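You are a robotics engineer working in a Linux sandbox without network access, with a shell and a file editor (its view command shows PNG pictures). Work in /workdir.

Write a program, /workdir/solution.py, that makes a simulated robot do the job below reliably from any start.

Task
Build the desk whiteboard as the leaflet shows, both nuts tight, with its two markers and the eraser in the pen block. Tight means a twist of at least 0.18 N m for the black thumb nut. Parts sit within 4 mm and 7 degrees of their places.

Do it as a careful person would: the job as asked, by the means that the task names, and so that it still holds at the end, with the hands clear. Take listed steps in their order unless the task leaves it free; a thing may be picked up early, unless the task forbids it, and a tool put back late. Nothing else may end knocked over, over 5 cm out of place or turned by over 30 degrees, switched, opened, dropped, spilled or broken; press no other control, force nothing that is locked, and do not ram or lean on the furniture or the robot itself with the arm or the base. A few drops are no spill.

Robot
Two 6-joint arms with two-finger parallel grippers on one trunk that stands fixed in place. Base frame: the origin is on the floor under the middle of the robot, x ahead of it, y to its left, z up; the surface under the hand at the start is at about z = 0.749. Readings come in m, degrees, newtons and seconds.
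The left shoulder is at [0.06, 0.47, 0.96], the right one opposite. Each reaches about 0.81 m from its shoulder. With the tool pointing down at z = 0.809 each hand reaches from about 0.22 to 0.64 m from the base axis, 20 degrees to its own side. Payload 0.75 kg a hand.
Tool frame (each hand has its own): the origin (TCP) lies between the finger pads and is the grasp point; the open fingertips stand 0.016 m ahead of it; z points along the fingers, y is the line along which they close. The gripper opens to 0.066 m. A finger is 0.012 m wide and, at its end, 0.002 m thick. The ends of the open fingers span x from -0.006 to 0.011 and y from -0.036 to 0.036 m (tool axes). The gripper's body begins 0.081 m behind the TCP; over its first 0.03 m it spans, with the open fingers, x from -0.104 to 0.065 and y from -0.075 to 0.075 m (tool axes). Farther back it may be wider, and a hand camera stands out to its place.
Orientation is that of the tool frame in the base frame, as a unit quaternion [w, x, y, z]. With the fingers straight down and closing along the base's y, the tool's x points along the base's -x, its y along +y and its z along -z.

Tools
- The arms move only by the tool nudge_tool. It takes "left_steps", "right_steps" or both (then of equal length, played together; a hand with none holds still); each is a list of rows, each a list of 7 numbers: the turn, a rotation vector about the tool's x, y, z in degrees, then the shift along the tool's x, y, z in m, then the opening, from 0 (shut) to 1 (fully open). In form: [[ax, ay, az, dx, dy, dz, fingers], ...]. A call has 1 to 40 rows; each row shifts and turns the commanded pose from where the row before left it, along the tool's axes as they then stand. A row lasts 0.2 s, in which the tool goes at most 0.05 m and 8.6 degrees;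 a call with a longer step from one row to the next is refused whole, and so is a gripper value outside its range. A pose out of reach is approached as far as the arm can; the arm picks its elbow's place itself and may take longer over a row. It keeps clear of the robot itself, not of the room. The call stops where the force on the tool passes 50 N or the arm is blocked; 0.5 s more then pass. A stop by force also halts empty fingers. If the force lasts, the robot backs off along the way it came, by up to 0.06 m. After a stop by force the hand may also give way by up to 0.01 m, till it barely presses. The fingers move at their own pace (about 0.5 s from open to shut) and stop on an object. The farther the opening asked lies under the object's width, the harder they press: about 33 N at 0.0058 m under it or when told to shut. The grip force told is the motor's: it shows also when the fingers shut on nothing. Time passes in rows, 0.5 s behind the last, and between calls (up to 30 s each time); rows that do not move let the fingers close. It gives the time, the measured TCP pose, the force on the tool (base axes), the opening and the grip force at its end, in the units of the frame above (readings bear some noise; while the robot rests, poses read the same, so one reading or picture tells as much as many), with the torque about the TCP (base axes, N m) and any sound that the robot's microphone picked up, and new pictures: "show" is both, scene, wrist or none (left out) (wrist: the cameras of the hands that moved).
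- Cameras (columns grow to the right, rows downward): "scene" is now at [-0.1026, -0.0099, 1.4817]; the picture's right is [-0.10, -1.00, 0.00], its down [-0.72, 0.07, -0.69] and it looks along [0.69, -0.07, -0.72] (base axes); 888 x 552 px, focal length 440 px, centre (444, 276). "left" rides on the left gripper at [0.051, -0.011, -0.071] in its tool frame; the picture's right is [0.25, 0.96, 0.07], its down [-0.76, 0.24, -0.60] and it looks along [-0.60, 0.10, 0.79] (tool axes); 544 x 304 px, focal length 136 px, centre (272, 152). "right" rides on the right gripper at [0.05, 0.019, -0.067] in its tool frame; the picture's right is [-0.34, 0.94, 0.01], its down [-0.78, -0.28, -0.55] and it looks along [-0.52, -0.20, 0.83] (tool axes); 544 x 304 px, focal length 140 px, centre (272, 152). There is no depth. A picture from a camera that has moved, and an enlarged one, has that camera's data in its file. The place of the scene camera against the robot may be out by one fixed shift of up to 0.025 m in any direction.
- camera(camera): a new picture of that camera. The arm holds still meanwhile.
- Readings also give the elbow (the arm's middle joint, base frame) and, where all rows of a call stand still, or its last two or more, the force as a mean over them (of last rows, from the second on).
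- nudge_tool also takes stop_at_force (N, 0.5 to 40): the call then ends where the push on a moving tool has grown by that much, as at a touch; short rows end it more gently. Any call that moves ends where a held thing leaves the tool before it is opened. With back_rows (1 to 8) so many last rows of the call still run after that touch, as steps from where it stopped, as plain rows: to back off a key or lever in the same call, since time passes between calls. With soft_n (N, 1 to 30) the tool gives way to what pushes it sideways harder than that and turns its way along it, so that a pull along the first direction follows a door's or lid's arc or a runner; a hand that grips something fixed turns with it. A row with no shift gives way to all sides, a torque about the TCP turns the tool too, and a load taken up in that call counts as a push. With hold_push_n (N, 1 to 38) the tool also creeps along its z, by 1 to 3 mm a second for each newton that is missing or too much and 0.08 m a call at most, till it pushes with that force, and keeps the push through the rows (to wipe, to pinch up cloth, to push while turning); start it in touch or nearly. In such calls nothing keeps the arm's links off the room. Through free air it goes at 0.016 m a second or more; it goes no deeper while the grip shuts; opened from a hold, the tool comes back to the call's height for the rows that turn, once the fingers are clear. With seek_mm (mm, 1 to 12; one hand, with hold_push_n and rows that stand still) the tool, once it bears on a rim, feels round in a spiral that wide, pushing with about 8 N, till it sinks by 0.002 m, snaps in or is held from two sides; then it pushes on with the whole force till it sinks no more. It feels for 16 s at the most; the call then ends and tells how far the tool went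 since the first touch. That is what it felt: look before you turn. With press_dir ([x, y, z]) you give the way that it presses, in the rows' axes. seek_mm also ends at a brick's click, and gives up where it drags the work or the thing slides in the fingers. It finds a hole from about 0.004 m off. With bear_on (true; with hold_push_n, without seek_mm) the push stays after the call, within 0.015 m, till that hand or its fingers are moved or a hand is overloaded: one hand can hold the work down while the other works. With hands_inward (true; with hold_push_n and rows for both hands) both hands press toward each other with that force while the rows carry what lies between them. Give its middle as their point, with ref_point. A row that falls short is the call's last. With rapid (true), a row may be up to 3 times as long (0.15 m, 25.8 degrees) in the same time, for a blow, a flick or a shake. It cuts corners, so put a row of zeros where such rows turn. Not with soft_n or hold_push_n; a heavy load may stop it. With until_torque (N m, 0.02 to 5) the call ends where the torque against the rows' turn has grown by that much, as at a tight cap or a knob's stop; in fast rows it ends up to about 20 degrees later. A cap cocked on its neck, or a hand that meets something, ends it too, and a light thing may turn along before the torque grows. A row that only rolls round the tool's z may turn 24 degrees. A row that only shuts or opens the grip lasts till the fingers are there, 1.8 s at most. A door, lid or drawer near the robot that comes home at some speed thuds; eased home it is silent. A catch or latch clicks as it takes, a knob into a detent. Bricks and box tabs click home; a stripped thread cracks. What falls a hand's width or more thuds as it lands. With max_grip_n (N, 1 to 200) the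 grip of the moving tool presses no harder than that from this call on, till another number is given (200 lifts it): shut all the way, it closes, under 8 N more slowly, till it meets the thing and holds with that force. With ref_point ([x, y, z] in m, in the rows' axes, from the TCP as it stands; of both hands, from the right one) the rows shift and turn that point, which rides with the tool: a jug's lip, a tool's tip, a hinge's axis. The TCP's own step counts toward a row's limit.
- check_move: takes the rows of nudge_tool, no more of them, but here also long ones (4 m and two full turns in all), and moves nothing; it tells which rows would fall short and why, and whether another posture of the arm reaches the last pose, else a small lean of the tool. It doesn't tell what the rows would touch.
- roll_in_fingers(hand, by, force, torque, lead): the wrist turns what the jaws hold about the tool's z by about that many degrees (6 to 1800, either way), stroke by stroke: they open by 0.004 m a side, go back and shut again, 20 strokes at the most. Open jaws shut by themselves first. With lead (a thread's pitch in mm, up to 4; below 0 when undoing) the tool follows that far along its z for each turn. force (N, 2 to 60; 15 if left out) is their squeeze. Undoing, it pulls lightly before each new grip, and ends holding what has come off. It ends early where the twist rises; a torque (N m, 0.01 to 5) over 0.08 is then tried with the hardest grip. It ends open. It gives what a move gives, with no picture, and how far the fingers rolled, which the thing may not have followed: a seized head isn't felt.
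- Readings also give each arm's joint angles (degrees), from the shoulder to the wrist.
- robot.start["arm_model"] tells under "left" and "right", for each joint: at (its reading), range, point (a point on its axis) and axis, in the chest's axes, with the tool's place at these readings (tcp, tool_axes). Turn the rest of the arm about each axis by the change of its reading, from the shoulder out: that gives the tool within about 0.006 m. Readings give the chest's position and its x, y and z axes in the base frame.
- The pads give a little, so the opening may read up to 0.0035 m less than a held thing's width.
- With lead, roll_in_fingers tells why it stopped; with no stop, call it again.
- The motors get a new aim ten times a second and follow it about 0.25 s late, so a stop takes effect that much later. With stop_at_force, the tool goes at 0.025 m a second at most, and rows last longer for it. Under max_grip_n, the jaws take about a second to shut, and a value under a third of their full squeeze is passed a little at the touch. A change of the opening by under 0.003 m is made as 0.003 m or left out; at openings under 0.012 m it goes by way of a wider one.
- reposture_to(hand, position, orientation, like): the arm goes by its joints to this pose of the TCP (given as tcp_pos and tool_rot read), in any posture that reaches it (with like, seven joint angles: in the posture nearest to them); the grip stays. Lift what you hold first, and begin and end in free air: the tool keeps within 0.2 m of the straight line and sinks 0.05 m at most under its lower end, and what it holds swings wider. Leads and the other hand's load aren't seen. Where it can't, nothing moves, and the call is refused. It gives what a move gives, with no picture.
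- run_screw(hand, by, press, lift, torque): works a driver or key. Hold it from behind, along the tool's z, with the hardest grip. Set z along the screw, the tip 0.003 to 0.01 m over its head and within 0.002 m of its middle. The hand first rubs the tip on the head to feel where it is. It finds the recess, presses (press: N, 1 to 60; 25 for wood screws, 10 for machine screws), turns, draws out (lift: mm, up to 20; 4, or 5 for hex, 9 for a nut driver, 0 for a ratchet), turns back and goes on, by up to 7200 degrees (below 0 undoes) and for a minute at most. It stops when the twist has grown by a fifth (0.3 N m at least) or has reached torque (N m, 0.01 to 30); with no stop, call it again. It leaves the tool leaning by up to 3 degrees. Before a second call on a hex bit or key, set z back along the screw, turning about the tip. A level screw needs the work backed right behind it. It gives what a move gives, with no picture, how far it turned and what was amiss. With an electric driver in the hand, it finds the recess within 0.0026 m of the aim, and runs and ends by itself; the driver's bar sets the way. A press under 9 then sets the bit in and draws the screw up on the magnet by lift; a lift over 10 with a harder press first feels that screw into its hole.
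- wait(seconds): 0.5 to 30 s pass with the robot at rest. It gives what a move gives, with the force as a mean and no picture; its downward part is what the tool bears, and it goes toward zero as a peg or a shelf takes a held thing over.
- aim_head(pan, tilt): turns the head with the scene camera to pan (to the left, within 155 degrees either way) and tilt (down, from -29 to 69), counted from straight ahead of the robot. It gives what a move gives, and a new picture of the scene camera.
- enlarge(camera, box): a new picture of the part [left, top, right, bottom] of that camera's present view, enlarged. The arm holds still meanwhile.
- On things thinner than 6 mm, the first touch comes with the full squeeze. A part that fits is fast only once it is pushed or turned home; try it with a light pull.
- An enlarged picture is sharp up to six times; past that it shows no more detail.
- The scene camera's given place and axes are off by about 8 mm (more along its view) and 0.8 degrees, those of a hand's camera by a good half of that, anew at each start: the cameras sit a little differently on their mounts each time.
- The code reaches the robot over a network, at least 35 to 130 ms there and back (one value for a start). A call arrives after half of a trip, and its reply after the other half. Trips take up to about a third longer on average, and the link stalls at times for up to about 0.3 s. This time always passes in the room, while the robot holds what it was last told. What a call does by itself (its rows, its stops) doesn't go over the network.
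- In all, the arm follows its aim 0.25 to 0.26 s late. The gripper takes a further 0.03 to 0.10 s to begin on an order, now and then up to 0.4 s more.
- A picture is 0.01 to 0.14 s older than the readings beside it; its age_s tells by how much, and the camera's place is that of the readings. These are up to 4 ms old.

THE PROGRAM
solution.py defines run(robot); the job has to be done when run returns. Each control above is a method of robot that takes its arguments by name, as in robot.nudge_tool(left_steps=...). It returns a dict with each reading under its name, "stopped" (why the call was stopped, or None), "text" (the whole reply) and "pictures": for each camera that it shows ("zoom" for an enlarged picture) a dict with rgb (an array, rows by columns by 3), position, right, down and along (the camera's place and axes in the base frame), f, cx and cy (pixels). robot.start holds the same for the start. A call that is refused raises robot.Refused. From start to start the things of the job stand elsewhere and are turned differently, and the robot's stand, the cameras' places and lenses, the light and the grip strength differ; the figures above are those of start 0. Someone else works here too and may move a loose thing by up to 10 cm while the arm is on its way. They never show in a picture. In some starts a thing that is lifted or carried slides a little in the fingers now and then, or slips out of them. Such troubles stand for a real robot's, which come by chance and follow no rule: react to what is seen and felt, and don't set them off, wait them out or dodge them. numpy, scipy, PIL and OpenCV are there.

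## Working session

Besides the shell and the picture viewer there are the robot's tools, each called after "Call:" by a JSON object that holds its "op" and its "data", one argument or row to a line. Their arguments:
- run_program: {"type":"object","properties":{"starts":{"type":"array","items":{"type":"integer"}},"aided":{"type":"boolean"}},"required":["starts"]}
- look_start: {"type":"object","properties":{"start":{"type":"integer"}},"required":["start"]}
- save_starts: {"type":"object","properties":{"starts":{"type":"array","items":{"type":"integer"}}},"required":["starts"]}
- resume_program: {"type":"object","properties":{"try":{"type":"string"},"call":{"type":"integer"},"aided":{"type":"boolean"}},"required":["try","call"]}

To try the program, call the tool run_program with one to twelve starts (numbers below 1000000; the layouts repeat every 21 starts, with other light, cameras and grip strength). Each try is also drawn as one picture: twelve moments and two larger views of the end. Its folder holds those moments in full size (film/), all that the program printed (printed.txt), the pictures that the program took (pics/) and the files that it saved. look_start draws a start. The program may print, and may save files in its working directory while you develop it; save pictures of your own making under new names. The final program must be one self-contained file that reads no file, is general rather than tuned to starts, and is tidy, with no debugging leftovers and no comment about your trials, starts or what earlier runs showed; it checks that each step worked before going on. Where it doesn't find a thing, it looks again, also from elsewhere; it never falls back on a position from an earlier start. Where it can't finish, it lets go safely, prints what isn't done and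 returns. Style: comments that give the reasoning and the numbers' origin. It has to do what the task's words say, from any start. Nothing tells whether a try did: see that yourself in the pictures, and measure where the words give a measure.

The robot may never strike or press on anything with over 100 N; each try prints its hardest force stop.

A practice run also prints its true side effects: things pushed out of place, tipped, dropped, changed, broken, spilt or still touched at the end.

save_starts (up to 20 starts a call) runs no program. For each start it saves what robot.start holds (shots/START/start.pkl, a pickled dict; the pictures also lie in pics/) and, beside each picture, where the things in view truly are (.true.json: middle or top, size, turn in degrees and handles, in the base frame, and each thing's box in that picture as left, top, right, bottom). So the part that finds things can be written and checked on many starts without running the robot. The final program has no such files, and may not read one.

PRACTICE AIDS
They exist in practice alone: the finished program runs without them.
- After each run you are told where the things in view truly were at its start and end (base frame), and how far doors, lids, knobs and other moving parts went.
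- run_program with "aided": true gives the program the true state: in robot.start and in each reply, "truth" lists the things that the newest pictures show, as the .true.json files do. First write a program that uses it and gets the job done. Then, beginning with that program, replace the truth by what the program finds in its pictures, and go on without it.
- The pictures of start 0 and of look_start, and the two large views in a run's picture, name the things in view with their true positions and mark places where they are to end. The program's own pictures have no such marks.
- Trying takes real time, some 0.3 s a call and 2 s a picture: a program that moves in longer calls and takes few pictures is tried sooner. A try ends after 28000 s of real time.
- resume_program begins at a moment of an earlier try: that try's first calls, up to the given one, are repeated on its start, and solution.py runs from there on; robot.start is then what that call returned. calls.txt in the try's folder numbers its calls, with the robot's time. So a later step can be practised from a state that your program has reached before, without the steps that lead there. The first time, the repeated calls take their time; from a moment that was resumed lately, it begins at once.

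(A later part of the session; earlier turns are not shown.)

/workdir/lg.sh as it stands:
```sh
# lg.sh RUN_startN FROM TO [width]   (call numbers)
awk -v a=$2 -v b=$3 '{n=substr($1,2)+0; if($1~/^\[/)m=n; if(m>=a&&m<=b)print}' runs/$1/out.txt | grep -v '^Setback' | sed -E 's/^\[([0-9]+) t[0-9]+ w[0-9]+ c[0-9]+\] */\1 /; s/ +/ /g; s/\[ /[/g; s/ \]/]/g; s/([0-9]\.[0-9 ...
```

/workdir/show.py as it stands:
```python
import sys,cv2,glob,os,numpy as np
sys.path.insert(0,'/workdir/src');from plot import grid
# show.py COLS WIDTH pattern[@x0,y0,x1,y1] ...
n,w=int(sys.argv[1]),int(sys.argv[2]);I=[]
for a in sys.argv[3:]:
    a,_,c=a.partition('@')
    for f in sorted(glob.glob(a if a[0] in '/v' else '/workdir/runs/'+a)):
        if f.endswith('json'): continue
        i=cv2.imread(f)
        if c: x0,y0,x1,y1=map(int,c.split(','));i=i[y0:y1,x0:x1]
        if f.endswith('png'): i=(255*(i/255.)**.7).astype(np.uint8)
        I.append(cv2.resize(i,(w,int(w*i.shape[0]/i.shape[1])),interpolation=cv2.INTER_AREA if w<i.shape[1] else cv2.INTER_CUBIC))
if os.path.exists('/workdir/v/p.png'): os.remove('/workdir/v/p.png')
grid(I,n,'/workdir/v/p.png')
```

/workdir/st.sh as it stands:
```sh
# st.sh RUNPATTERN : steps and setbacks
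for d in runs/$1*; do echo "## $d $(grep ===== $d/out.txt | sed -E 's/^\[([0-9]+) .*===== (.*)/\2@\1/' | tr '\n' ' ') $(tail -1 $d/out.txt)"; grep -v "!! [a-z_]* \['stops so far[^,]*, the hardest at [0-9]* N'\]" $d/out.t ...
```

Call:
{"op": "run_program", "data": {
  "starts": [103,87]
}}

```text
start 103: the program ran to its end; ended at 2588 s after 1611 calls; force stops 0; side effects: none; picture: runs/032_start103/film.png
truly, at the start (base frame, m): grooved post middle [0.639, 0.225, 0.868], turned -7.0 degrees; grooved post middle [0.561, 0.233, 0.868], turned -7.0 degrees; cross rail middle [0.519, 0.167, 0.778], turned 177.0 degrees; cork strip middle [0.477, -0.369, 0.778], turned 174.0 degrees; cross rail middle [0.53, 0.128, 0.778], turned 174.0 degrees; white panel middle [0.47, -0.433, 0.812], turned 174.0 degrees; top bar middle [0.539, 0.068, 0.777], turned 176.0 degrees; yellow sign middle [0.437, -0.391, 0.779], turned 168.0 degrees; pen block middle [0.398, -0.061, 0.775], turned -116.0 degrees; slim blue marker middle [0.42, 0.248, 0.82], turned 27.0 degrees; slim red marker middle [0.483, 0.241, 0.82], turned 10.0 degrees; green eraser middle [0.418, -0.465, 0.777], turned -131.0 degrees; black thumb nut middle [0.641, -0.406, 0.761], turned -79.0 degrees; black thumb nut middle [0.398, -0.183, 0.768], turned 172.0 degrees; framing board middle [0.505, -0.106, 0.77], turned -96.0 degrees; memo board foot middle [0.564, -0.112, 0.782], turned -96.0 degrees
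truly, at the end (base frame, m): grooved post middle [0.589, -0.233, 0.884], turned -98.0 degrees; grooved post middle [0.611, 0.002, 0.884], turned 82.0 degrees; cross rail middle [0.6, -0.116, 0.809], turned -95.0 degrees; cork strip middle [0.6, -0.116, 0.833], turned 85.0 degrees; cross rail middle [0.6, -0.116, 0.857], turned 85.0 degrees; white panel middle [0.6, -0.116, 0.915], turned 85.0 degrees; top bar middle [0.6, -0.116, 0.973], turned 84.0 degrees; yellow sign middle [0.599, -0.115, 0.987], turned -96.0 degrees; pen block middle [0.531, -0.108, 0.79], turned -96.0 degrees; slim blue marker middle [0.536, -0.053, 0.835], turned 109.0 degrees; slim red marker middle [0.533, -0.093, 0.835], turned -99.0 degrees; green eraser middle [0.527, -0.147, 0.808], turned 84.0 degrees; black thumb nut middle [0.612, 0.005, 0.986], turned 73.0 degrees; black thumb nut middle [0.588, -0.236, 0.986], turned -14.0 degrees

start 87: the program ran to its end; ended at 2499 s after 1659 calls; force stops 0; side effects: none; picture: runs/032_start87/film.png
truly, at the start (base frame, m): grooved post middle [0.546, 0.376, 0.866], turned 178.0 degrees; grooved post middle [0.466, 0.379, 0.866], turned -91.0 degrees; cross rail middle [0.441, 0.333, 0.774], turned 175.0 degrees; cork strip middle [0.416, -0.228, 0.775], turned -158.0 degrees; cross rail middle [0.449, 0.289, 0.774], turned 177.0 degrees; white panel middle [0.422, -0.3, 0.81], turned 178.0 degrees; top bar middle [0.441, 0.221, 0.773], turned 178.0 degrees; yellow sign middle [0.3, -0.063, 0.775], turned -134.0 degrees; pen block middle [0.337, 0.097, 0.771], turned -69.0 degrees; slim blue marker middle [0.322, 0.384, 0.817], turned 76.0 degrees; slim red marker middle [0.387, 0.382, 0.817], turned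 -85.0 degrees; green eraser middle [0.494, -0.34, 0.773], turned -5.0 degrees; black thumb nut middle [0.25, -0.178, 0.761], turned 88.0 degrees; black thumb nut middle [0.568, -0.144, 0.765], turned 175.0 degrees; framing board middle [0.434, 0.033, 0.767], turned -92.0 degrees; memo board foot middle [0.494, 0.03, 0.778], turned -92.0 degrees
truly, at the end (base frame, m): grooved post middle [0.526, -0.09, 0.882], turned -95.0 degrees; grooved post middle [0.533, 0.149, 0.882], turned 86.0 degrees; cross rail middle [0.53, 0.029, 0.855], turned -92.0 degrees; cork strip middle [0.53, 0.029, 0.83], turned 88.0 degrees; cross rail middle [0.529, 0.029, 0.806], turned -92.0 degrees; white panel middle [0.53, 0.03, 0.914], turned -92.0 degrees; top bar middle [0.529, 0.03, 0.972], turned 88.0 degrees; yellow sign middle [0.529, 0.031, 0.986], turned 88.0 degrees; pen block middle [0.459, 0.031, 0.787], turned -92.0 degrees; slim blue marker middle [0.461, 0.087, 0.833], turned 1.0 degrees; slim red marker middle [0.459, 0.047, 0.833], turned -65.0 degrees; green eraser middle [0.457, -0.008, 0.805], turned 88.0 degrees; black thumb nut middle [0.525, -0.093, 0.986], turned 38.0 degrees; black thumb nut middle [0.534, 0.151, 0.986], turned -124.0 degrees; small whiteboard middle [0.615, 0.575, 0.753], turned -90.0 degrees
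truly, parts that move: top desk drawer slides from 0 (shut) to 340 (open) mm: 0 at the start, 0 to 0 on the way, 0 at the end
```

```bash
cd /workdir && sh st.sh 032 200 20; python3 exp/brief.py 032; for r in runs/032*; do grep "turns\|swing" $r/out.txt | awk '{if($5=="swing")printf "\n%s %s %s:",$6,$7,$9; else printf " %s/%s/%.2f",$6,$8,$12}'; done
```

```text
## runs/032_start103 left post@131 right post@199 lower rail@279 cork@379 upper rail@475 panel@589 bar@720 sign@802 left nut@854 right nut@1194 block@1343 eraser@1402 blue marker@1469 red marker@1533  [1611 t2588 w5024 c201] END
76 SETBACK the left hand's camera does not make out the board tour < get_bearings
868 aside nut 14.0 [  0.     0.     1.   -48.09  26.82  16.  ]
1044 SETBACK the fingers are off the nut stroke < tighten
## runs/032_start87 left post@129 right post@182 lower rail@269 cork@385 upper rail@484 panel@595 bar@689 sign@749 left nut@819 right nut@1020 block@1194 eraser@1292 blue marker@1350 red marker@1410  [1658 t2499 w4820 c159] END
96 aside nut 4.1 [   0.      0.      1.   -114.52 -111.28    0.  ]
540 SETBACK it found no way there; nothing moved _answer < call < call < call < command < travel < go < bring < build_in
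977 !! nudge_tool ['stopped in row 8 (left hand): the held thing left the tool; the commanded pose is now the measured one']
977 SETBACK the left arm was stopped: stopped in row 8 (left hand): the held thing left the tool; the commanded pose is now the measured one heed < send < follow < stroke < tighten
1500 SETBACK the red marker does not go in lower < insert < bring < build_in
1568 SETBACK the red marker does not go in lower < insert < bring
1571 aside red marker 0.9 [   0.      0.      1.   -115.36  -35.74    0.  ]
## runs/032_start103
 left post   137  80s ho 0 arr 1 ent 1 wig 0 least 0.50 insp 0.50 slid 1/1 lag 2 seat -0.2/1.00 foot -0 -0 -0 
 right post  205  94s ho 1 arr 2 ent 1 wig 0 least 0.61 insp 0.48 slid 3/1 lag 4 seat -0.2/1.00 foot -0 0 0 
 lower rail  285 146s ho 1 arr 3 ent 1 wig 3 least 0.55 insp 0.54 slid 1/5 lag 16 seat -0.1/1.00 foot 2 -0 1 
 cork        385 118s ho 1 arr 3 ent 1 wig 1 least 0.64 insp 0.73 slid 1/4 lag 5 seat -1.3/1.00 foot 2 -0 1 
 upper rail  481 161s ho 1 arr 4 ent 2 wig 4 least 0.64 insp 0.62 slid 1/1 lag 4 seat 1.6/1.00 foot 2 -0 1 
 panel       595 143s ho 2 arr 4 ent 1 wig 0 least 0.65 insp 0.70 slid 1/1 lag 3 seat 1.1/1.00 foot 2 -0 1 
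 bar         726 107s ho 1 arr 1 ent 1 wig 0 least 0.69 insp 0.80 slid 1/4 lag 5 seat 0.2/1.00 foot 2 -0 1 
 sign        808  71s ho 0 arr 3 ent 1 wig 0 least 0.47 insp 0.80 slid 1/2 lag 3 seat -1.2/1.00 foot 2 -0 1 
 left nut    860 842s ho 0 arr 4 ent 2 wig 0 least 0.45 insp 0.60 slid 3/1 lag 3 seat 0.7/1.00 -1.2/1.00 -5.1/1.00 foot 2 -0 1 SB 1
 right nut   1200 307s ho 0 arr 2 ent 1 wig 0 least 0.61 insp 0.68 slid 4/2 lag 7 seat -0.1/1.00 -4.6/1.00 foot 2 -0 0 
 block       1349  62s ho 0 arr 4 ent 1 wig 0 least 0.76 insp 0.72 slid 1/3 lag 6 seat 0.5/1.00 foot 2 -0 1 
 eraser      1408  82s ho 0 arr 5 ent 1 wig 3 least 0.31 insp 0.65 slid 7/8 lag 6 seat -0.3/1.00 foot 2 -0 1 
 blue marker 1475  73s ho 0 arr 2 ent 1 wig 0 least 0.66 insp 0.62 slid 1/2 lag 5 seat -0.1/1.00 foot 2 0 1 
 red marker  1539 118s ho 1 arr 6 ent 1 wig 0 least 0.56 insp 0.68 slid 0/1 lag 4 seat -1.1/1.00 foot 2 0 1 
## runs/032_start87
 left post   135  67s ho 0 arr 4 ent 1 wig 0 least 0.45 insp 0.73 slid 1/0 lag 2 seat -0.2/1.00 foot 0 -0 -0 
 right post  188 113s ho 1 arr 4 ent 1 wig 0 least 0.64 insp 0.70 slid 1/0 lag 3 seat -0.3/1.00 foot 0 0 -0 
 lower rail  275 168s ho 1 arr 3 ent 1 wig 3 least 0.61 insp 0.63 slid 1/1 lag 10 seat 1.2/1.00 foot 1 0 0 
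 cork        391 121s ho 1 arr 2 ent 1 wig 1 least 0.55 insp 0.73 slid 1/1 lag 4 seat -0.6/1.00 foot 1 0 0 
 upper rail  490 129s ho 1 arr 2 ent 1 wig 0 least 0.55 insp 0.60 slid 1/1 lag 2 seat 0.9/1.00 foot 1 0 0 SB 1
 panel       601  98s ho 1 arr 1 ent 1 wig 0 least 0.59 insp 0.68 slid 1/0 lag 2 seat 0.9/1.00 foot 1 0 0 
 bar         695  75s ho 0 arr 3 ent 1 wig 0 least 0.76 insp 0.83 slid 0/0 lag 4 seat -0.5/1.00 foot 1 0 0 
 sign        755  85s ho 1 arr 1 ent 1 wig 0 least 0.65 insp 0.74 slid 1/2 lag 3 seat -1.6/1.00 foot 1 0 0 
 left nut    825 424s ho 0 arr 1 ent 1 wig 0 least 0.51 insp 0.72 slid 1/1 lag 2 seat 2.1/1.00 -4.4/1.00 -4.7/1.00 foot 1 0 0 SB 1
 right nut   1026 474s ho 0 arr 2 ent 1 wig 0 least 0.50 insp 0.58 slid 1/2 lag 5 seat 2.0/1.00 -4.4/1.00 foot 1 0 0 
 block       1200  90s ho 1 arr 2 ent 1 wig 0 least 0.72 insp 0.82 slid 1/2 lag 3 seat 0.4/1.00 foot 1 0 0 
 eraser      1298  64s ho 0 arr 6 ent 1 wig 0 least 0.60 insp 0.76 slid 1/2 lag 3 seat 0.5/1.00 foot 1 0 0 
 blue marker 1356  61s ho 0 arr 4 ent 1 wig 0 least 0.51 insp 0.70 slid 1/0 lag 3 seat -0.6/1.00 foot 1 0 0 
 red marker  1416 340s ho 0 arr 16 ent 8 wig 19 least 0.53 insp 0.57 slid 2/1 lag 10 seat -1.2/1.00 foot 1 0 0 SB 2

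left 24 45: 3/17/0.00 3/17/0.00 3/17/-0.12 3/17/-0.16 3/17/-0.09 3/17/0.00 3/17/0.00 3/17/0.00 3/17/0.06 3/17/0.06 3/17/-0.04 3/17/0.01 3/17/-0.06 3/17/0.05 3/17/-0.01 3/17/0.00 3/17/-0.04 3/17/-0.01 3/17/-0.01 3/17/0.05 3/17/0.19 3/21/0.23 3/27/0.30 3/27/0.27 3/33/0.21 3/42/-0.14
left 72 90: 9/17/0.00 9/17/0.04 9/17/0.07 9/17/0.08 9/17/0.07 9/17/0.08 9/17/0.07 9/17/0.10 9/17/0.06 9/17/0.05 9/17/0.07 9/17/0.07 9/17/0.04 9/17/0.10 9/17/0.08 9/17/0.06 9/17/0.06 9/17/0.09 9/17/0.04 9/17/0.06 9/17/0.32 4/17/0.00 4/17/0.53
right 80 15: 10/17/0.00 10/17/-0.02 10/17/-0.03 10/17/-0.05 10/17/0.01 10/17/-0.04 10/17/0.04 10/17/0.00 10/17/0.03 10/17/0.04 10/17/0.01 10/17/0.02 10/17/0.01 10/17/-0.02 10/17/-0.03 10/17/0.03 10/17/0.01 10/17/0.03 10/17/-0.02 10/17/0.03 10/17/0.02 10/17/-0.02 10/17/-0.02 10/17/0.04 10/17/0.02 10/17/0.31 4/17/0.00 4/17/0.48
left 80 15: 10/17/0.00 10/17/0.01 10/17/-0.01 10/17/-0.01 10/17/0.01 10/17/-0.02 10/17/0.05 10/17/0.05 10/17/0.03 10/17/0.02 10/17/0.06 10/17/0.02 10/17/0.03 10/17/0.08 10/17/0.02 10/17/0.08 10/17/0.03 10/17/0.00 10/17/-0.03 10/17/0.05 10/17/0.05 10/17/0.04 10/17/0.03 10/17/0.05 10/17/0.06 10/17/0.07 10/17/0.07 10/17/0.04 10/17/0.07 10/17/0.03 10/17/0.06 10/17/0.05 10/17/0.35 4/17/0.00
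left 80 15: 10/17/0.00 10/17/0.17 4/17/0.00 4/21/0.43 4/21/0.47
right 80 30: 10/17/0.00 10/17/0.00 10/17/-0.02 10/17/0.00 10/17/-0.01 10/17/-0.02 10/17/-0.02 10/17/0.00 10/17/-0.05 10/17/0.02 10/17/0.00 10/17/0.01 10/17/-0.01 10/17/-0.01 10/17/-0.01 10/17/-0.03 10/17/0.01 10/17/-0.03 10/17/-0.01 10/17/0.00 10/17/-0.04 10/17/-0.05 10/17/-0.02 10/17/0.01 10/17/-0.02 10/17/0.02 10/17/-0.05 10/17/0.04 10/17/-0.01 10/17/-0.01 10/17/-0.03 10/17/0.01 10/17/0.15 4/17/0.00 4/21/0.43 4/21/0.28 4/27/0.44 4/27/0.60
```

View /workdir/runs/032_start103/film.png

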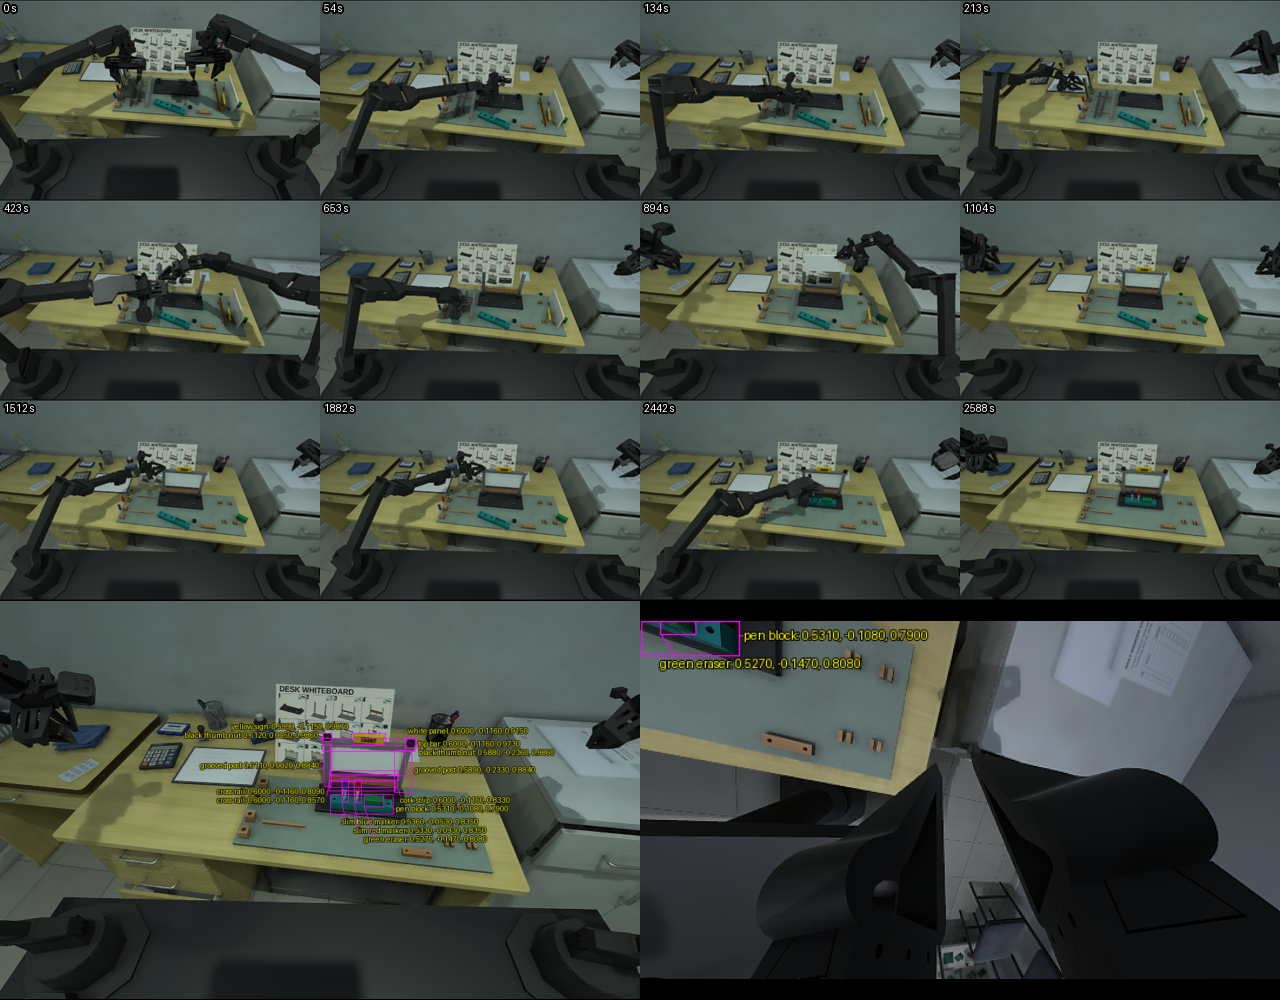

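```bash
cd /workdir; sh lg.sh 032_start87 1425 1482 150 | grep -v "usual\|arrive\|crept"; python3 show.py 1 1200 '032_start87/fit/14[34]*near*' 
```

```text
1425 pre err [-0.9 -1.5 -0.0 -0.2 0.1 -0.0] F [1. 2. 3.] gap 28.5
1429 fit survey take sup 0.8 761 red marker 0.7 87 trim[0.8 0.1 -0.2 -0.1 -0.1 0.0]
1429 moved [0.3 0.0 -0.3 -0.1 -0.0 0.0] least 0.71
1430 near err [-0.2 -0.3 -0.3 -0.0 0.1 0.0] F [1. 1. 4.] gap 28.5
1431 at err [-1.3 0.5 -0.5 0.0 0.3 0.1] F [0. 1. 4.] gap 28.5
1432 shut on 13.2 err [-0.9 0.1 -0.8 0.1 0.2 0.2] F [2. 1. 3.] gap 12.5
1433 lifted err [0.6 -0.9 -0.8 0.0 -0.3 0.0] F [0. -1. -8.] gap 12.5
1436 fit survey held sup 0.8 556 red marker 0.7 82 trim[0.8 0.2 -0.1 0.0 -0.1 0.0]
1436 slid [0.1 0.3 -0.4 0.6 -1.1 0.3] least 0.72
1436 build left 1.2 end [0. 0.] [-62. 50. 51. 47. 82. 82.]
1442 fit survey hover sup 0.7 241 red marker 0.7 32 block 0.9 57 trim[0.2 0.2 -0.6 0.1 -0.0 0.0]
1442 slid [-0.4 -0.4 -0.5 -0.1 -0.5 -0.0] least 0.59
1442 mates [-0.3 0.0 0.0 -0. 0.1 -0.0]
1443 near err [-0.7 -0.9 -0.8 0.0 0.0 0.0] F [0. -2. 4.] gap 12.5 h 33.0 keys [-0.8 -0.9 -0.]
1447 fit survey near sup 0.7 219 red marker 0.6 31 block 0.9 55 trim[0.2 0.1 -0.7 0.1 -0.0 0.0]
1447 slid [-0.2 -0.0 -0.1 0.0 -0.4 0.0] least 0.56
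1447 mates [0.1 -0.0 0.0 -0.0 0.0 -0.0]
1450 entry err [-0.3 -0.5 0.2 0.1 0.2 -0.0] F [0. -1. 4.] gap 12.5 h 27.1 keys [-0.6 -0.3 -0.]
1451 to 14 err [0.0 -1.1 8.8 0.4 -0.5 -0.4] F [-5. 8. 10.] gap 12.5 h 22.9 keys [0.8 -0.4 0.]
1452 wiggle err [2.2 -1.4 8.7 -0.3 -0.6 -0.3] F [8. -18. -0.] gap 12.5 h 22.7 keys [3.3 -1.8 0.]
1453 wiggle err [2.0 -1.5 8.7 -0.8 -0.8 0.0] F [8. -18. 1.] gap 12.5 h 22.7 keys [3.3 -2.5 0.]
1454 wiggle err [1.3 -2.0 8.8 -0.8 -1.0 0.0] F [6. -12. -0.] gap 12.5 h 22.8 keys [2.9 -3.1 0.]
1457 foot [-0.3 0. 0.0] [1.1 0.3 0.2] 0.97
1461 fit survey near sup 0.7 225 red marker 0.7 31 block 0.9 55 trim[-0.0 0.1 -0.7 0.1 -0.0 0.0]
1461 slid [-0.3 -0.2 0.1 0.3 -0.3 0.2] least 0.59
1461 mates [0.6 0.0 0.0 -0.0 0.0 0.0]
1462 near err [-0.4 0.2 0.3 -0.1 -0.0 -0.1] F [0. -2. 3.] gap 12.5 h 34.2 keys [-0.3 0.0 -0.]
1466 fit survey near sup 0.8 228 red marker 0.7 30 block 0.9 56 trim[0.1 0.1 -1.0 0.1 -0.1 0.0]
1466 slid [-0.3 -0.0 -0.0 0.1 -0.5 0.0] least 0.63
1466 mates [0.0 0.0 0.0 -0.0 0.0 0.0]
1468 entry err [0.1 0.3 0.7 -0.2 -0.2 0.1] F [1. -2. 4.] gap 12.5 h 27.6 keys [0.4 -0.0 0.]
1469 to 14 err [0.0 -0.1 7.8 0.4 -0.5 -0.4] F [-2. 1. 9.] gap 12.5 h 21.8 keys [0.8 0.4 0.]
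1470 wiggle err [1.9 -1.9 7.8 -0.2 -0.5 -0.0] F [9. -18. 0.] gap 12.5 h 21.8 keys [2.8 -2.2 0.]
1471 wiggle err [0.7 -1.4 8. -0.7 -0.5 -0.0] F [9. -18. -0.] gap 12.5 h 21.9 keys [1.6 -2.4 0.]
1472 wiggle err [0.4 -2.6 8.0 -0.8 -0.5 -0.1] F [8. -18. -0.] gap 12.5 h 22.0 keys [1.4 -3.8 0.]
1475 foot [-0.1 -0.0 -0.0] [1.0 0.3 0.2] 0.98
1479 fit survey near sup 0.8 222 red marker 0.7 27 block 0.9 59 trim[-0.0 0.1 -0.8 0.1 -0.1 0.0]
1479 slid [-0.3 -0.5 -0.1 0.9 -0.7 0.5] least 0.64
1479 mates [0.2 -0.2 -0.0 -0.0 -0.0 0.0]
1480 near err [0.3 -1.2 1.2 -0.0 -0.0 -0.0] F [-0. -0. 4.] gap 12.5 h 35.1 keys [0.4 -1.3 0.]
```

View /workdir/v/p.png

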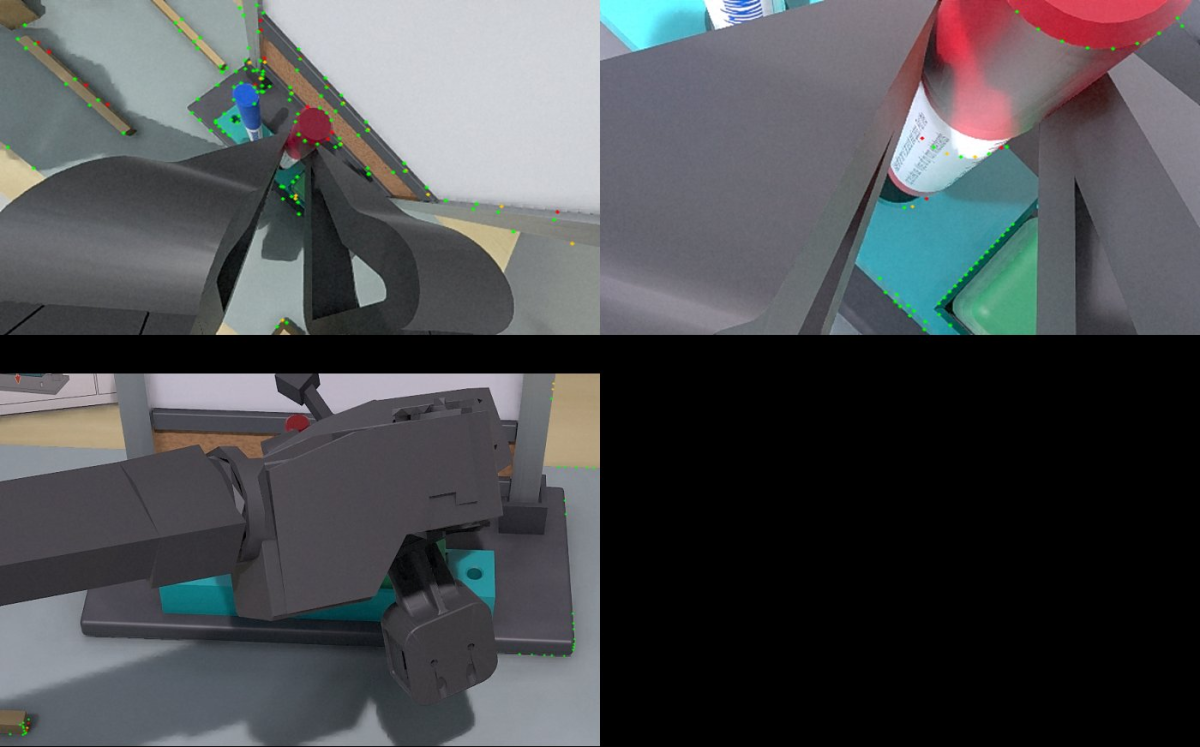

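```bash
cd /workdir && grep -n "def marker_shape" -A8 src/c_kit.py; grep -n "def block_shape" -A12 src/c_kit.py; grep -n "def eraser_shape" -A6 src/c_kit.py; grep -n "def fingers" -B8 -A8 src/d_kinematics.py; sed -n '/^class Probes/,/def search/p' src/b_fitting.py;  python3 show.py 1 1200 '032_start87/fit/1436*' '032_start87/fit/13[89]*near*'
```

```text
104:def marker_shape(shape):
105-    shape.rod(0, 0, 0, 68, 6.45, rings=(0,))
106-    shape.rod(0, 0, 68, 112, 6.9)
107-
108-
109-def eraser_shape(shape):
110-    shape.box(0, 0, 7, 32, 25.6, 59.6, 1.9)
111-    shape.box(0, 0, 0, 7, 25.4, 58.6)
112-
95:def block_shape(shape):
96-    shape.box(0, 0, 0, BLOCK, 36, 200)
97-    for side, z in itertools.product(SIDES, (0, BLOCK)):
98-        shape.ring(0, side * PIN_Y, z, 4.7)
99-    for y in HOLE_YS:
100-        shape.ring(0, y, BLOCK, 7.1)
101-    shape.opening(0, POCKET_Y, BLOCK, 30.4, 63)
102-
103-
104-def marker_shape(shape):
105-    shape.rod(0, 0, 0, 68, 6.45, rings=(0,))
106-    shape.rod(0, 0, 68, 112, 6.9)
107-
109:def eraser_shape(shape):
110-    shape.box(0, 0, 7, 32, 25.6, 59.6, 1.9)
111-    shape.box(0, 0, 0, 7, 25.4, 58.6)
112-
113-
114-def made(recipe, scale):
115-    shape = Shape(scale)
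97-PAD = np.array([2.5, 0, 12])       # the fingers taper: they pinch with this patch at their tips
98-ARM_HULLS = [spans((-35, 80, -40, 40, -20, 330)), spans((-35, 35, -40, 40, -30, 200)),
99-             spans((-32, 32, -60, 60, -100, 25)), spans((-32, 32, -32, 32, 0, 65))]
100-# The fingers recede behind their tips, but that hollow is no room: the tips sweep it on the way in and out.
101-SWEPT = np.vstack([FINGER[[0, 2, 3, 4]], (-10, 12, 0, 10, -75, 8)])
102-FINGERS = {side: spans(*SWEPT * (1, 1, side, side, 1, 1)) for side in SIDES}
103-
104-
105:def fingers(gap):
106-    return np.vstack([spans(*FINGER * (1, 1, side, side, 1, 1)) + [0, side * gap / 2, 0, 0, 0, 0] for side in SIDES])
107-
108-
109-def placed(T, hulls):
110-    R = np.broadcast_to(T[..., None, :3, :3], T.shape[:-2] + (len(hulls), 3, 3))
111-    return T[..., None, :3, 3] + hulls[:, :3] @ np.swapaxes(T[..., :3, :3], -1, -2), R, hulls[:, 3:]
112-
113-
class Probes:
    """For each edge piece in a picture: the picture's edges that lie across from it."""

    CANDIDATES = 7

    def __init__(self, picture, body, others, free, spacing):
        self.picture, self.body = picture, body
        self.points, self.along, half, self.weight = edge_pieces(picture, body, others, spacing)
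        C = picture.camera.T
        self.uv, depth = picture.project(self.points)
        ahead = picture.project(self.points + 0.1 * self.along)[0] - self.uv
        self.half = np.minimum(half * np.linalg.norm(ahead, axis=1) / 0.1, 7.0)
        self.tangent = unit(ahead)
        self.normal = self.tangent @ np.array([[0.0, 1.0], [-1.0, 0.0]])
        tilt = ((self.uv - picture.centre) * self.normal).sum(1) / picture.f
        pull = (np.column_stack([self.normal, -tilt]) * (picture.f / depth)[:, None]) @ C[:3, :3].T
        self.facing = unit(pull) @ body.T[:3, :3]
        self.jacobian = np.zeros((len(pull), 6 * len(free)))
        for k, node in enumerate(free):
            sign = (node in body.chain()) - (node in picture.camera.chain())
            lever = self.points - node.T[:3, 3]
            self.jacobian[:, 6 * k:6 * k + 6] = sign * np.hstack([pull, np.cross(lever, pull)])

    def search(self, reach):
```

View /workdir/v/p.png

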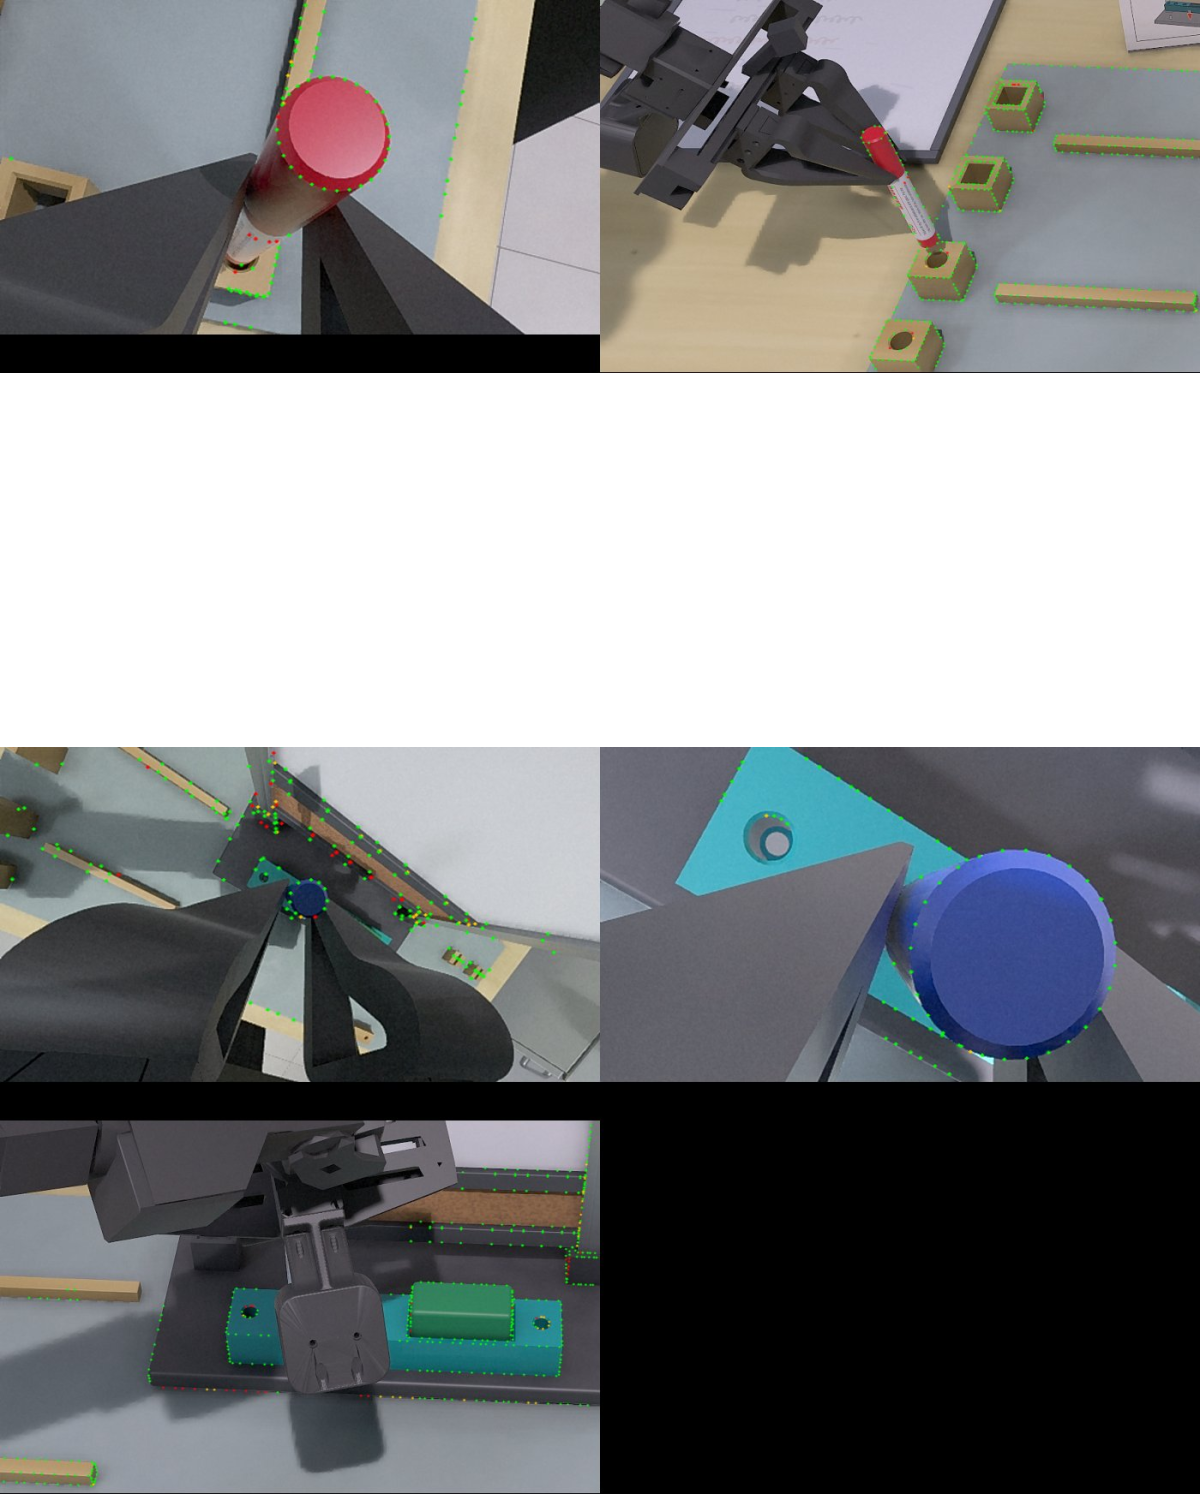

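```bash
cd /workdir && sh lg.sh 032_start103 1410 1468 150 | grep -v "arrive\|crept\|mates"; python3 show.py 1 1000 '032_start103/fit/14[34]*near*' 
```

```text
1413 fit survey look sup 0.7 137 trim[0.7 -0.0 1.4 0.0 -0.4 -0.1]
1416 fit inspect eraser sup 0.7 283 [48, 21, 16, 27] least 0.649 hand 0.760 [1.1 0.1 -0.2 0.8 -1.4 -0.4]
1416 plan eraser direct 4.8 take 1.2 build [inf 3.0] best 4.8 right [-0. 0. 21.5] z [0.2 -0. -0.9] y [0. -1. -0.] span 58
1416 plan eraser direct 4.8 take 1.2 build [inf 3.0] best 4.8 right [-0. 0. 21.5] z [0.2 -0. -0.9] y [0. -1. -0.] span 58
1417 pre err [0.2 -0.3 0.5 -0.0 0.1 -0.2] F [-11. 2. 1.] gap 66.0
1421 fit survey take sup 0.8 762 eraser 0.8 227 trim[1.2 -0.7 1.6 0.1 0.1 -0.0]
1421 moved [0.0 0. -0.2 0.5 0.7 -0.2] least 0.68
1422 near err [1.2 0.1 1.0 0.1 -0.1 0.0] F [2. -0. 4.] gap 66.0
1423 at err [1.9 -0.9 1.2 0.0 0.2 0.1] F [4. -0. 5.] gap 66.0
1425 shut on 58.5 err [-0.7 -0.0 -0.1 -0.0 -0.1 -0.0] F [4. -2. 4.] gap 57.8
1426 lifted err [-0.6 -0.7 -0.6 -0.2 0.2 0.0] F [-1. 0. -9.] gap 57.8
1429 usual 0.6 184 rare 0.7 175 merit 37.6 42.9 [-5.6 0.3 0.1 -0.1 -10.2 -0.0]
1429 fit survey held sup 0.8 621 eraser 0.7 175 trim[1.0 -0.8 1.8 0.1 0.0 -0.2]
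1429 slid [-1.6 -0.4 1.9 0.3 -8.4 -0.2] least 0.60
1429 build right 1.6 end [0. 0.] [41. 37. 75. -21. 54. -123.]
1439 usual 0.7 175 rare 0.8 173 merit 141.0 143.6 [-0.3 0.1 0.9 0.0 0.5 0.0]
1439 fit survey hover sup 0.7 802 eraser 0.7 175 block 0.8 214 trim[-0.0 0.6 -0.0 -0.2 -0.5 -0.1]
1439 slid [-0.6 -0.0 6.5 2.2 0.6 1.6] least 0.57
1440 near err [0.9 -1.1 -0.8 0.1 -0.1 0.0] F [-1. -1. 2.] gap 57.8 h 21.0 keys [1.1 -0.9 0. 1.1 -0.9 -0.1]
1444 usual 0.7 176 rare 0.8 174 merit 141.1 147.4 [-0.1 0.0 0.3 -1.4 0.1 -0.6]
1444 fit survey near sup 0.7 755 eraser 0.8 174 block 0.7 273 trim[0.2 0.6 0.0 -0.2 -0.6 -0.1]
1444 slid [-0.6 -0.7 1.3 -1.7 0.2 -0.6] least 0.56
1448 entry err [-0.6 0.2 -0.4 0.0 -0.0 -0.0] F [2. 2. 4.] gap 57.8 h 14.3 keys [-0.6 0.2 0. -0.7 0.2 -0.0]
1449 to 2 err [-0.0 1.2 6.0 -0.0 -0.3 0.3] F [-9. -6. 12.] gap 57.8 h 7.9 keys [-0.0 1.2 -0.0 0.3 1.2 -0.]
1450 wiggle err [-0.5 1.1 5.5 0.0 -0.3 0.4] F [-6. -4. 8.] gap 57.8 h 7.4 keys [-0.6 1.1 -0. -0.1 1.1 -0.0]
1451 wiggle err [-0.5 1.2 5.5 -0.3 -0.2 0.6] F [-6. -4. 7.] gap 57.8 h 7.5 keys [-0.8 1.0 -0.3 -0.1 1.0 -0.]
1452 wiggle err [-2.1 -0.5 -0.1 -0.3 0.4 0.2] F [-8. -6. -0.] gap 57.8 h 1.8 keys [-2.4 -1.0 -0.3 -2.2 -1.0 -0.]
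1456 usual 0.7 61 rare 0.7 54 merit 144.9 145.3 [0.0 0.0 -0.0 -0.1 -0.0 -0.0]
1456 fit survey inside sup 0.7 637 eraser 0.7 61 block 0.8 290 trim[0.1 0.3 -0.2 -0.2 -0.7 -0.1]
1456 slid [-0.1 -0.3 0.2 -0.1 0.0 -0.0] least 0.31
1460 usual 0.7 66 rare 0.7 66 merit 145.7 145.6 [0.2 0.0 0.2 -0.2 0.7 -0.1]
1460 fit survey inside sup 0.7 643 eraser 0.7 66 block 0.8 290 trim[0.0 0.2 -0.2 -0.2 -0.7 -0.0]
1460 slid [-0.4 -0.6 0.5 -0.3 0.7 -0.1] least 0.43
1460 inside? err [-2.1 -0.5 -0.1 -0.3 0.4 0.2] F [-8. -6. -2.] gap 57.8 h 1.0 keys [-2.6 -0.3 -0.7 -2.4 -0.3 -0.]
1461 to 0 err [-1.6 1.5 -0.1 0.0 0.3 0.0] F [-8. -4. 3.] gap 57.8 h -0.2 keys [-2.0 1.3 -0. -1.9 1.3 -0.]
1462 pressed err [-1.6 1.6 0.6 0.0 0.2 -0.1] F [-2. -0. 6.] gap 57.8 h -1.8 keys [-1.9 1.5 -0. -2.0 1.5 -0.0]
1463 open err [0.6 0.3 -0.2 0.0 -0.0 0.0] F [0. 1. 3.] gap 66.0
1466 foot [-0.1 0.1 0.0] [2.4 -0. 0.5] 0.87
```

View /workdir/v/p.png

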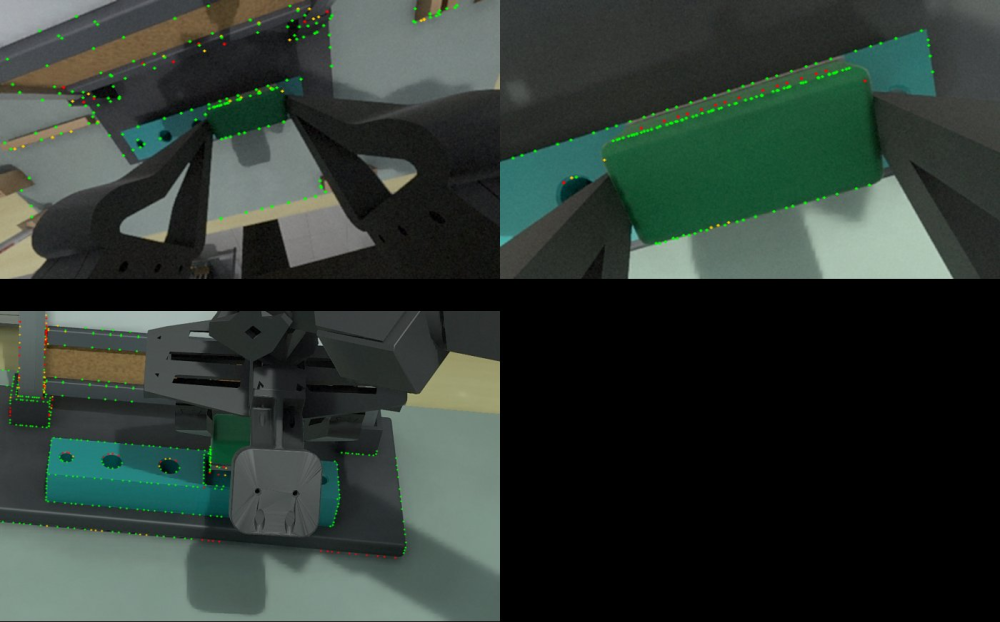

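```bash
cd /workdir && python3 - <<'E'
import re,glob
for f in sorted(glob.glob('runs/029*109/out.txt')+glob.glob('runs/03[12]*/out.txt')):
    L=open(f).read().split('\n')
    for i,l in enumerate(L):
        m=re.match(r'\[(\d+) .*usual (\S+) (\d+) rare (\S+) (\d+) merit (\S+) (\S+) (.*)',l)
        if m and float(m[7])>float(m[6])+5 and not('101' in f and int(m[1])>490): print(f[9:17],m[1],L[i+1].split('survey')[1].split()[0],L[i+1].split('survey')[1].split()[4],m[2],m[4],m[3],m[6],m[7],re.sub(' +',' ',m[8]))
E
sh lg.sh 032_start103 975 1044 150 | grep -v "arrive\|crept\|mates\|usual" | sed 's/turns 3 //'; grep "fit sight" runs/032_start103/out.txt | awk '{printf "%s/%s ",$8,$9}'
```

```text
start109 225 hover rail 0.65 0.70 279 191.6 201.2 [ 0.09 0.97 -0.08 -4.89 -0.1 1.23]
start109 251 inside rail 0.65 0.69 275 193.7 199.7 [-0.11 -0.8 0.18 3.81 0.1 -1.62]
start101 395 splay post 0.77 0.89 198 67.0 114.3 [ 0.04 0.02 0.09 -0.04 1.18 -0.21]
start101 405 splay post 0.82 0.91 201 113.0 124.3 [-0.05 0.03 -0.05 0.03 -0.99 -0.02]
start90/ 389 splay post 0.59 0.82 150 75.4 101.8 [ 0.08 0.04 0.16 -0.5 2.42 -0. ]
start103 269 inside post 0.93 0.94 195 101.0 108.1 [ 1.57 0.03 0.94 -0.08 -0.39 -0.07]
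start103 369 splay post 0.66 0.80 172 56.5 92.4 [ 0.03 -0.04 0.07 -0.13 1.12 -0.33]
start103 464 splay post 0.62 0.81 101 58.6 93.7 [ 0.02 -0.02 0.05 -0.08 1.12 0.1 ]
start103 475 splay post 0.57 0.62 165 73.2 79.5 [-0.07 0.03 -0.12 0.17 -1.34 0.46]
start103 839 near sign 0.75 0.80 139 215.8 221.3 [-0.12 1.28 0.12 -1.66 -0.02 -1.54]
start103 1218 held nut 0.64 0.87 44 44.7 52.1 [-3.3 -0.51 4.58 0.32 -2.28 -0.11]
start103 1429 held eraser 0.63 0.79 184 37.6 42.9 [ -5.66 0.35 0.19 -0.16 -10.29 -0.09]
start103 1444 near eraser 0.79 0.84 176 141.1 147.4 [-0.13 0.04 0.35 -1.43 0.14 -0.65]
start87/ 368 splay post 0.67 0.66 178 64.7 83.2 [-0.01 -0.05 -0.04 -0.03 0.04 -0.02]
start87/ 474 splay post 0.63 0.87 165 64.2 111.5 [ 0.06 0.16 0.16 -0.51 2.41 -0.12]
start87/ 1521 near red 0.55 0.78 22 46.1 52.2 [-1.03 -0.35 3.6 0.66 1.22 0.28]
976 sq 17 h 0.0 twist 0.000 err [-0.5 1.1 -6.1 0.5 0.2 -0.2] F [-20. 14. -8.] gap 24.3
978 sq 17 h -0.0 twist -0.120 err [0.5 -0.7 -1.2 0.4 -0.1 -0.1] F [2. -2. 2.] gap 24.1
980 sq 17 h -0.1 twist -0.160 err [0.2 -1.1 -1.3 -0.4 0.1 -0.1] F [11. -8. 5.] gap 24.4
982 sq 17 h -0.2 twist -0.090 err [-0.7 0.4 1.3 -0.0 -0.1 -0.2] F [-19. 14. -5.] gap 24.4
984 sq 17 h -0.2 twist 0.000 err [-0.6 -0.2 0.5 0.1 -0.0 -0.1] F [-14. 9. -4.] gap 24.4
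986 sq 17 h -0.3 twist 0.000 err [-0.6 -0.6 -0.8 0.3 0.0 -0.1] F [-18. 12. -5.] gap 24.1
991 fit survey nut sup 0.7 368 nut 0.6 62 post 0.7 82 bar 0.8 269 trim[-2.3 -1.7 0.9 -0.0 -0.0 -0.0]
993 sq 17 h -0.3 twist 0.000 err [-1.3 -0.6 -4.9 0.2 0.5 -0.0] F [-15. 9. -5.] gap 24.1
995 sq 17 h -0.4 twist 0.060 err [-1.5 0.9 -7.2 0.7 0.3 0.0] F [-19. 13. -7.] gap 24.4
997 sq 17 h -0.5 twist 0.060 err [-1.5 -0.4 -7.3 0.1 1.2 0.3] F [-19. 13. -6.] gap 24.0
999 sq 17 h -0.5 twist -0.040 err [-1.2 -0.2 -3.5 0.3 -0.1 -0.0] F [-8. 5. -2.] gap 24.3
1001 sq 17 h -0.6 twist 0.010 err [-0.7 -0.1 -0.7 0.0 0.0 -0.3] F [-19. 13. -4.] gap 24.4
1003 sq 17 h -0.7 twist -0.060 err [-1.4 -0.8 0.0 0.3 -0.0 -0.0] F [-2. 1. 0.] gap 24.6
1008 fit survey nut sup 0.7 360 nut 0.6 61 post 0.7 78 bar 0.8 265 trim[-2.6 -1.8 0.8 -0.1 -0.0 -0.0]
1010 sq 17 h -0.6 twist 0.050 err [-1.2 -1.4 0.4 -0.0 0.0 -0.3] F [-17. 11. -4.] gap 24.4
1012 sq 17 h -0.7 twist -0.010 err [-1.3 -0.6 -4.8 0.3 0.3 -0.1] F [-16. 10. -5.] gap 24.1
1014 sq 17 h -0.8 twist 0.000 err [-1.5 -1.0 -4.7 0.6 0.3 -0.3] F [-17. 12. -7.] gap 24.3
1016 sq 17 h -0.8 twist -0.040 err [-1.2 -2.3 -0.4 0.3 -0.0 -0.2] F [-13. 9. -0.] gap 24.6
1018 sq 17 h -0.9 twist -0.010 err [-1.2 -1.9 1.6 0.0 -0.2 -0.1] F [-16. 11. -4.] gap 24.6
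1020 sq 17 h -1.0 twist -0.010 err [-0.5 -1.9 2.2 -0.1 -0.2 -0.0] F [-6. 2. -0.] gap 24.3
1025 fit survey nut sup 0.7 324 nut 0.6 66 post 0.6 66 bar 0.8 232 trim[-2.8 -1.3 0.8 -0.1 -0.0 -0.0]
1027 sq 17 h -1.1 twist 0.050 err [-2.4 -0.7 -4.5 0.7 0.1 -0.8] F [-9. 5. 0.] gap 24.1
1029 sq 17 h -1.2 twist 0.190 err [-1.5 1.0 -8.8 0.6 0.5 -0.4] F [-2. 1. 2.] gap 24.3
1031 sq 21 h -1.2 twist 0.230 err [-3.1 0.0 -8.7 1.0 0.8 -0.6] F [-9. 6. 0.] gap 24.4
1033 sq 27 h -1.3 twist 0.300 err [-2.7 0.0 -8.2 0.9 0.4 -0.9] F [-10. 6. -1.] gap 23.7
1035 sq 27 h -1.4 twist 0.270 err [-3.1 0.3 -8.4 1.1 0.5 -0.8] F [-12. 9. -2.] gap 24.1
1037 sq 33 h -1.4 twist 0.210 err [-1.4 1.6 -8.9 0.4 0.5 -0.2] F [14. -10. 8.] gap 24.1
1042 fit survey nut sup 0.7 317 nut 0.6 64 post 0.7 65 bar 0.8 216 trim[-2.6 0.1 0.3 -0.1 -0.0 0.0]
1044 sq 42 h -1.5 twist -0.140 err [-2.5 -1.0 10.3 -0.6 -0.8 -0.9] F [8. -5. 12.] gap 0.0
1044 SETBACK the fingers are off the nut stroke:2564 < tighten:2591 < step:2766 < <lambda>:2868 < persist:2831
0.25/763 0.28/740 0.32/918 0.22/724 0.23/510 0.22/664 0.22/565 0.22/637 0.37/834 0.20/721 0.22/786 0.25/853 0.24/934 0.71/442 0.68/877 0.67/793 0.66/742 0.67/462 0.68/769 0.66/740 0.67/812 0.73/775 0.68/668 0.77/506 0.76/645 0.73/482 0.71/491 0.73/689 0.79/447 0.79/586 0.73/625 0.73/539 0.71/379 
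```

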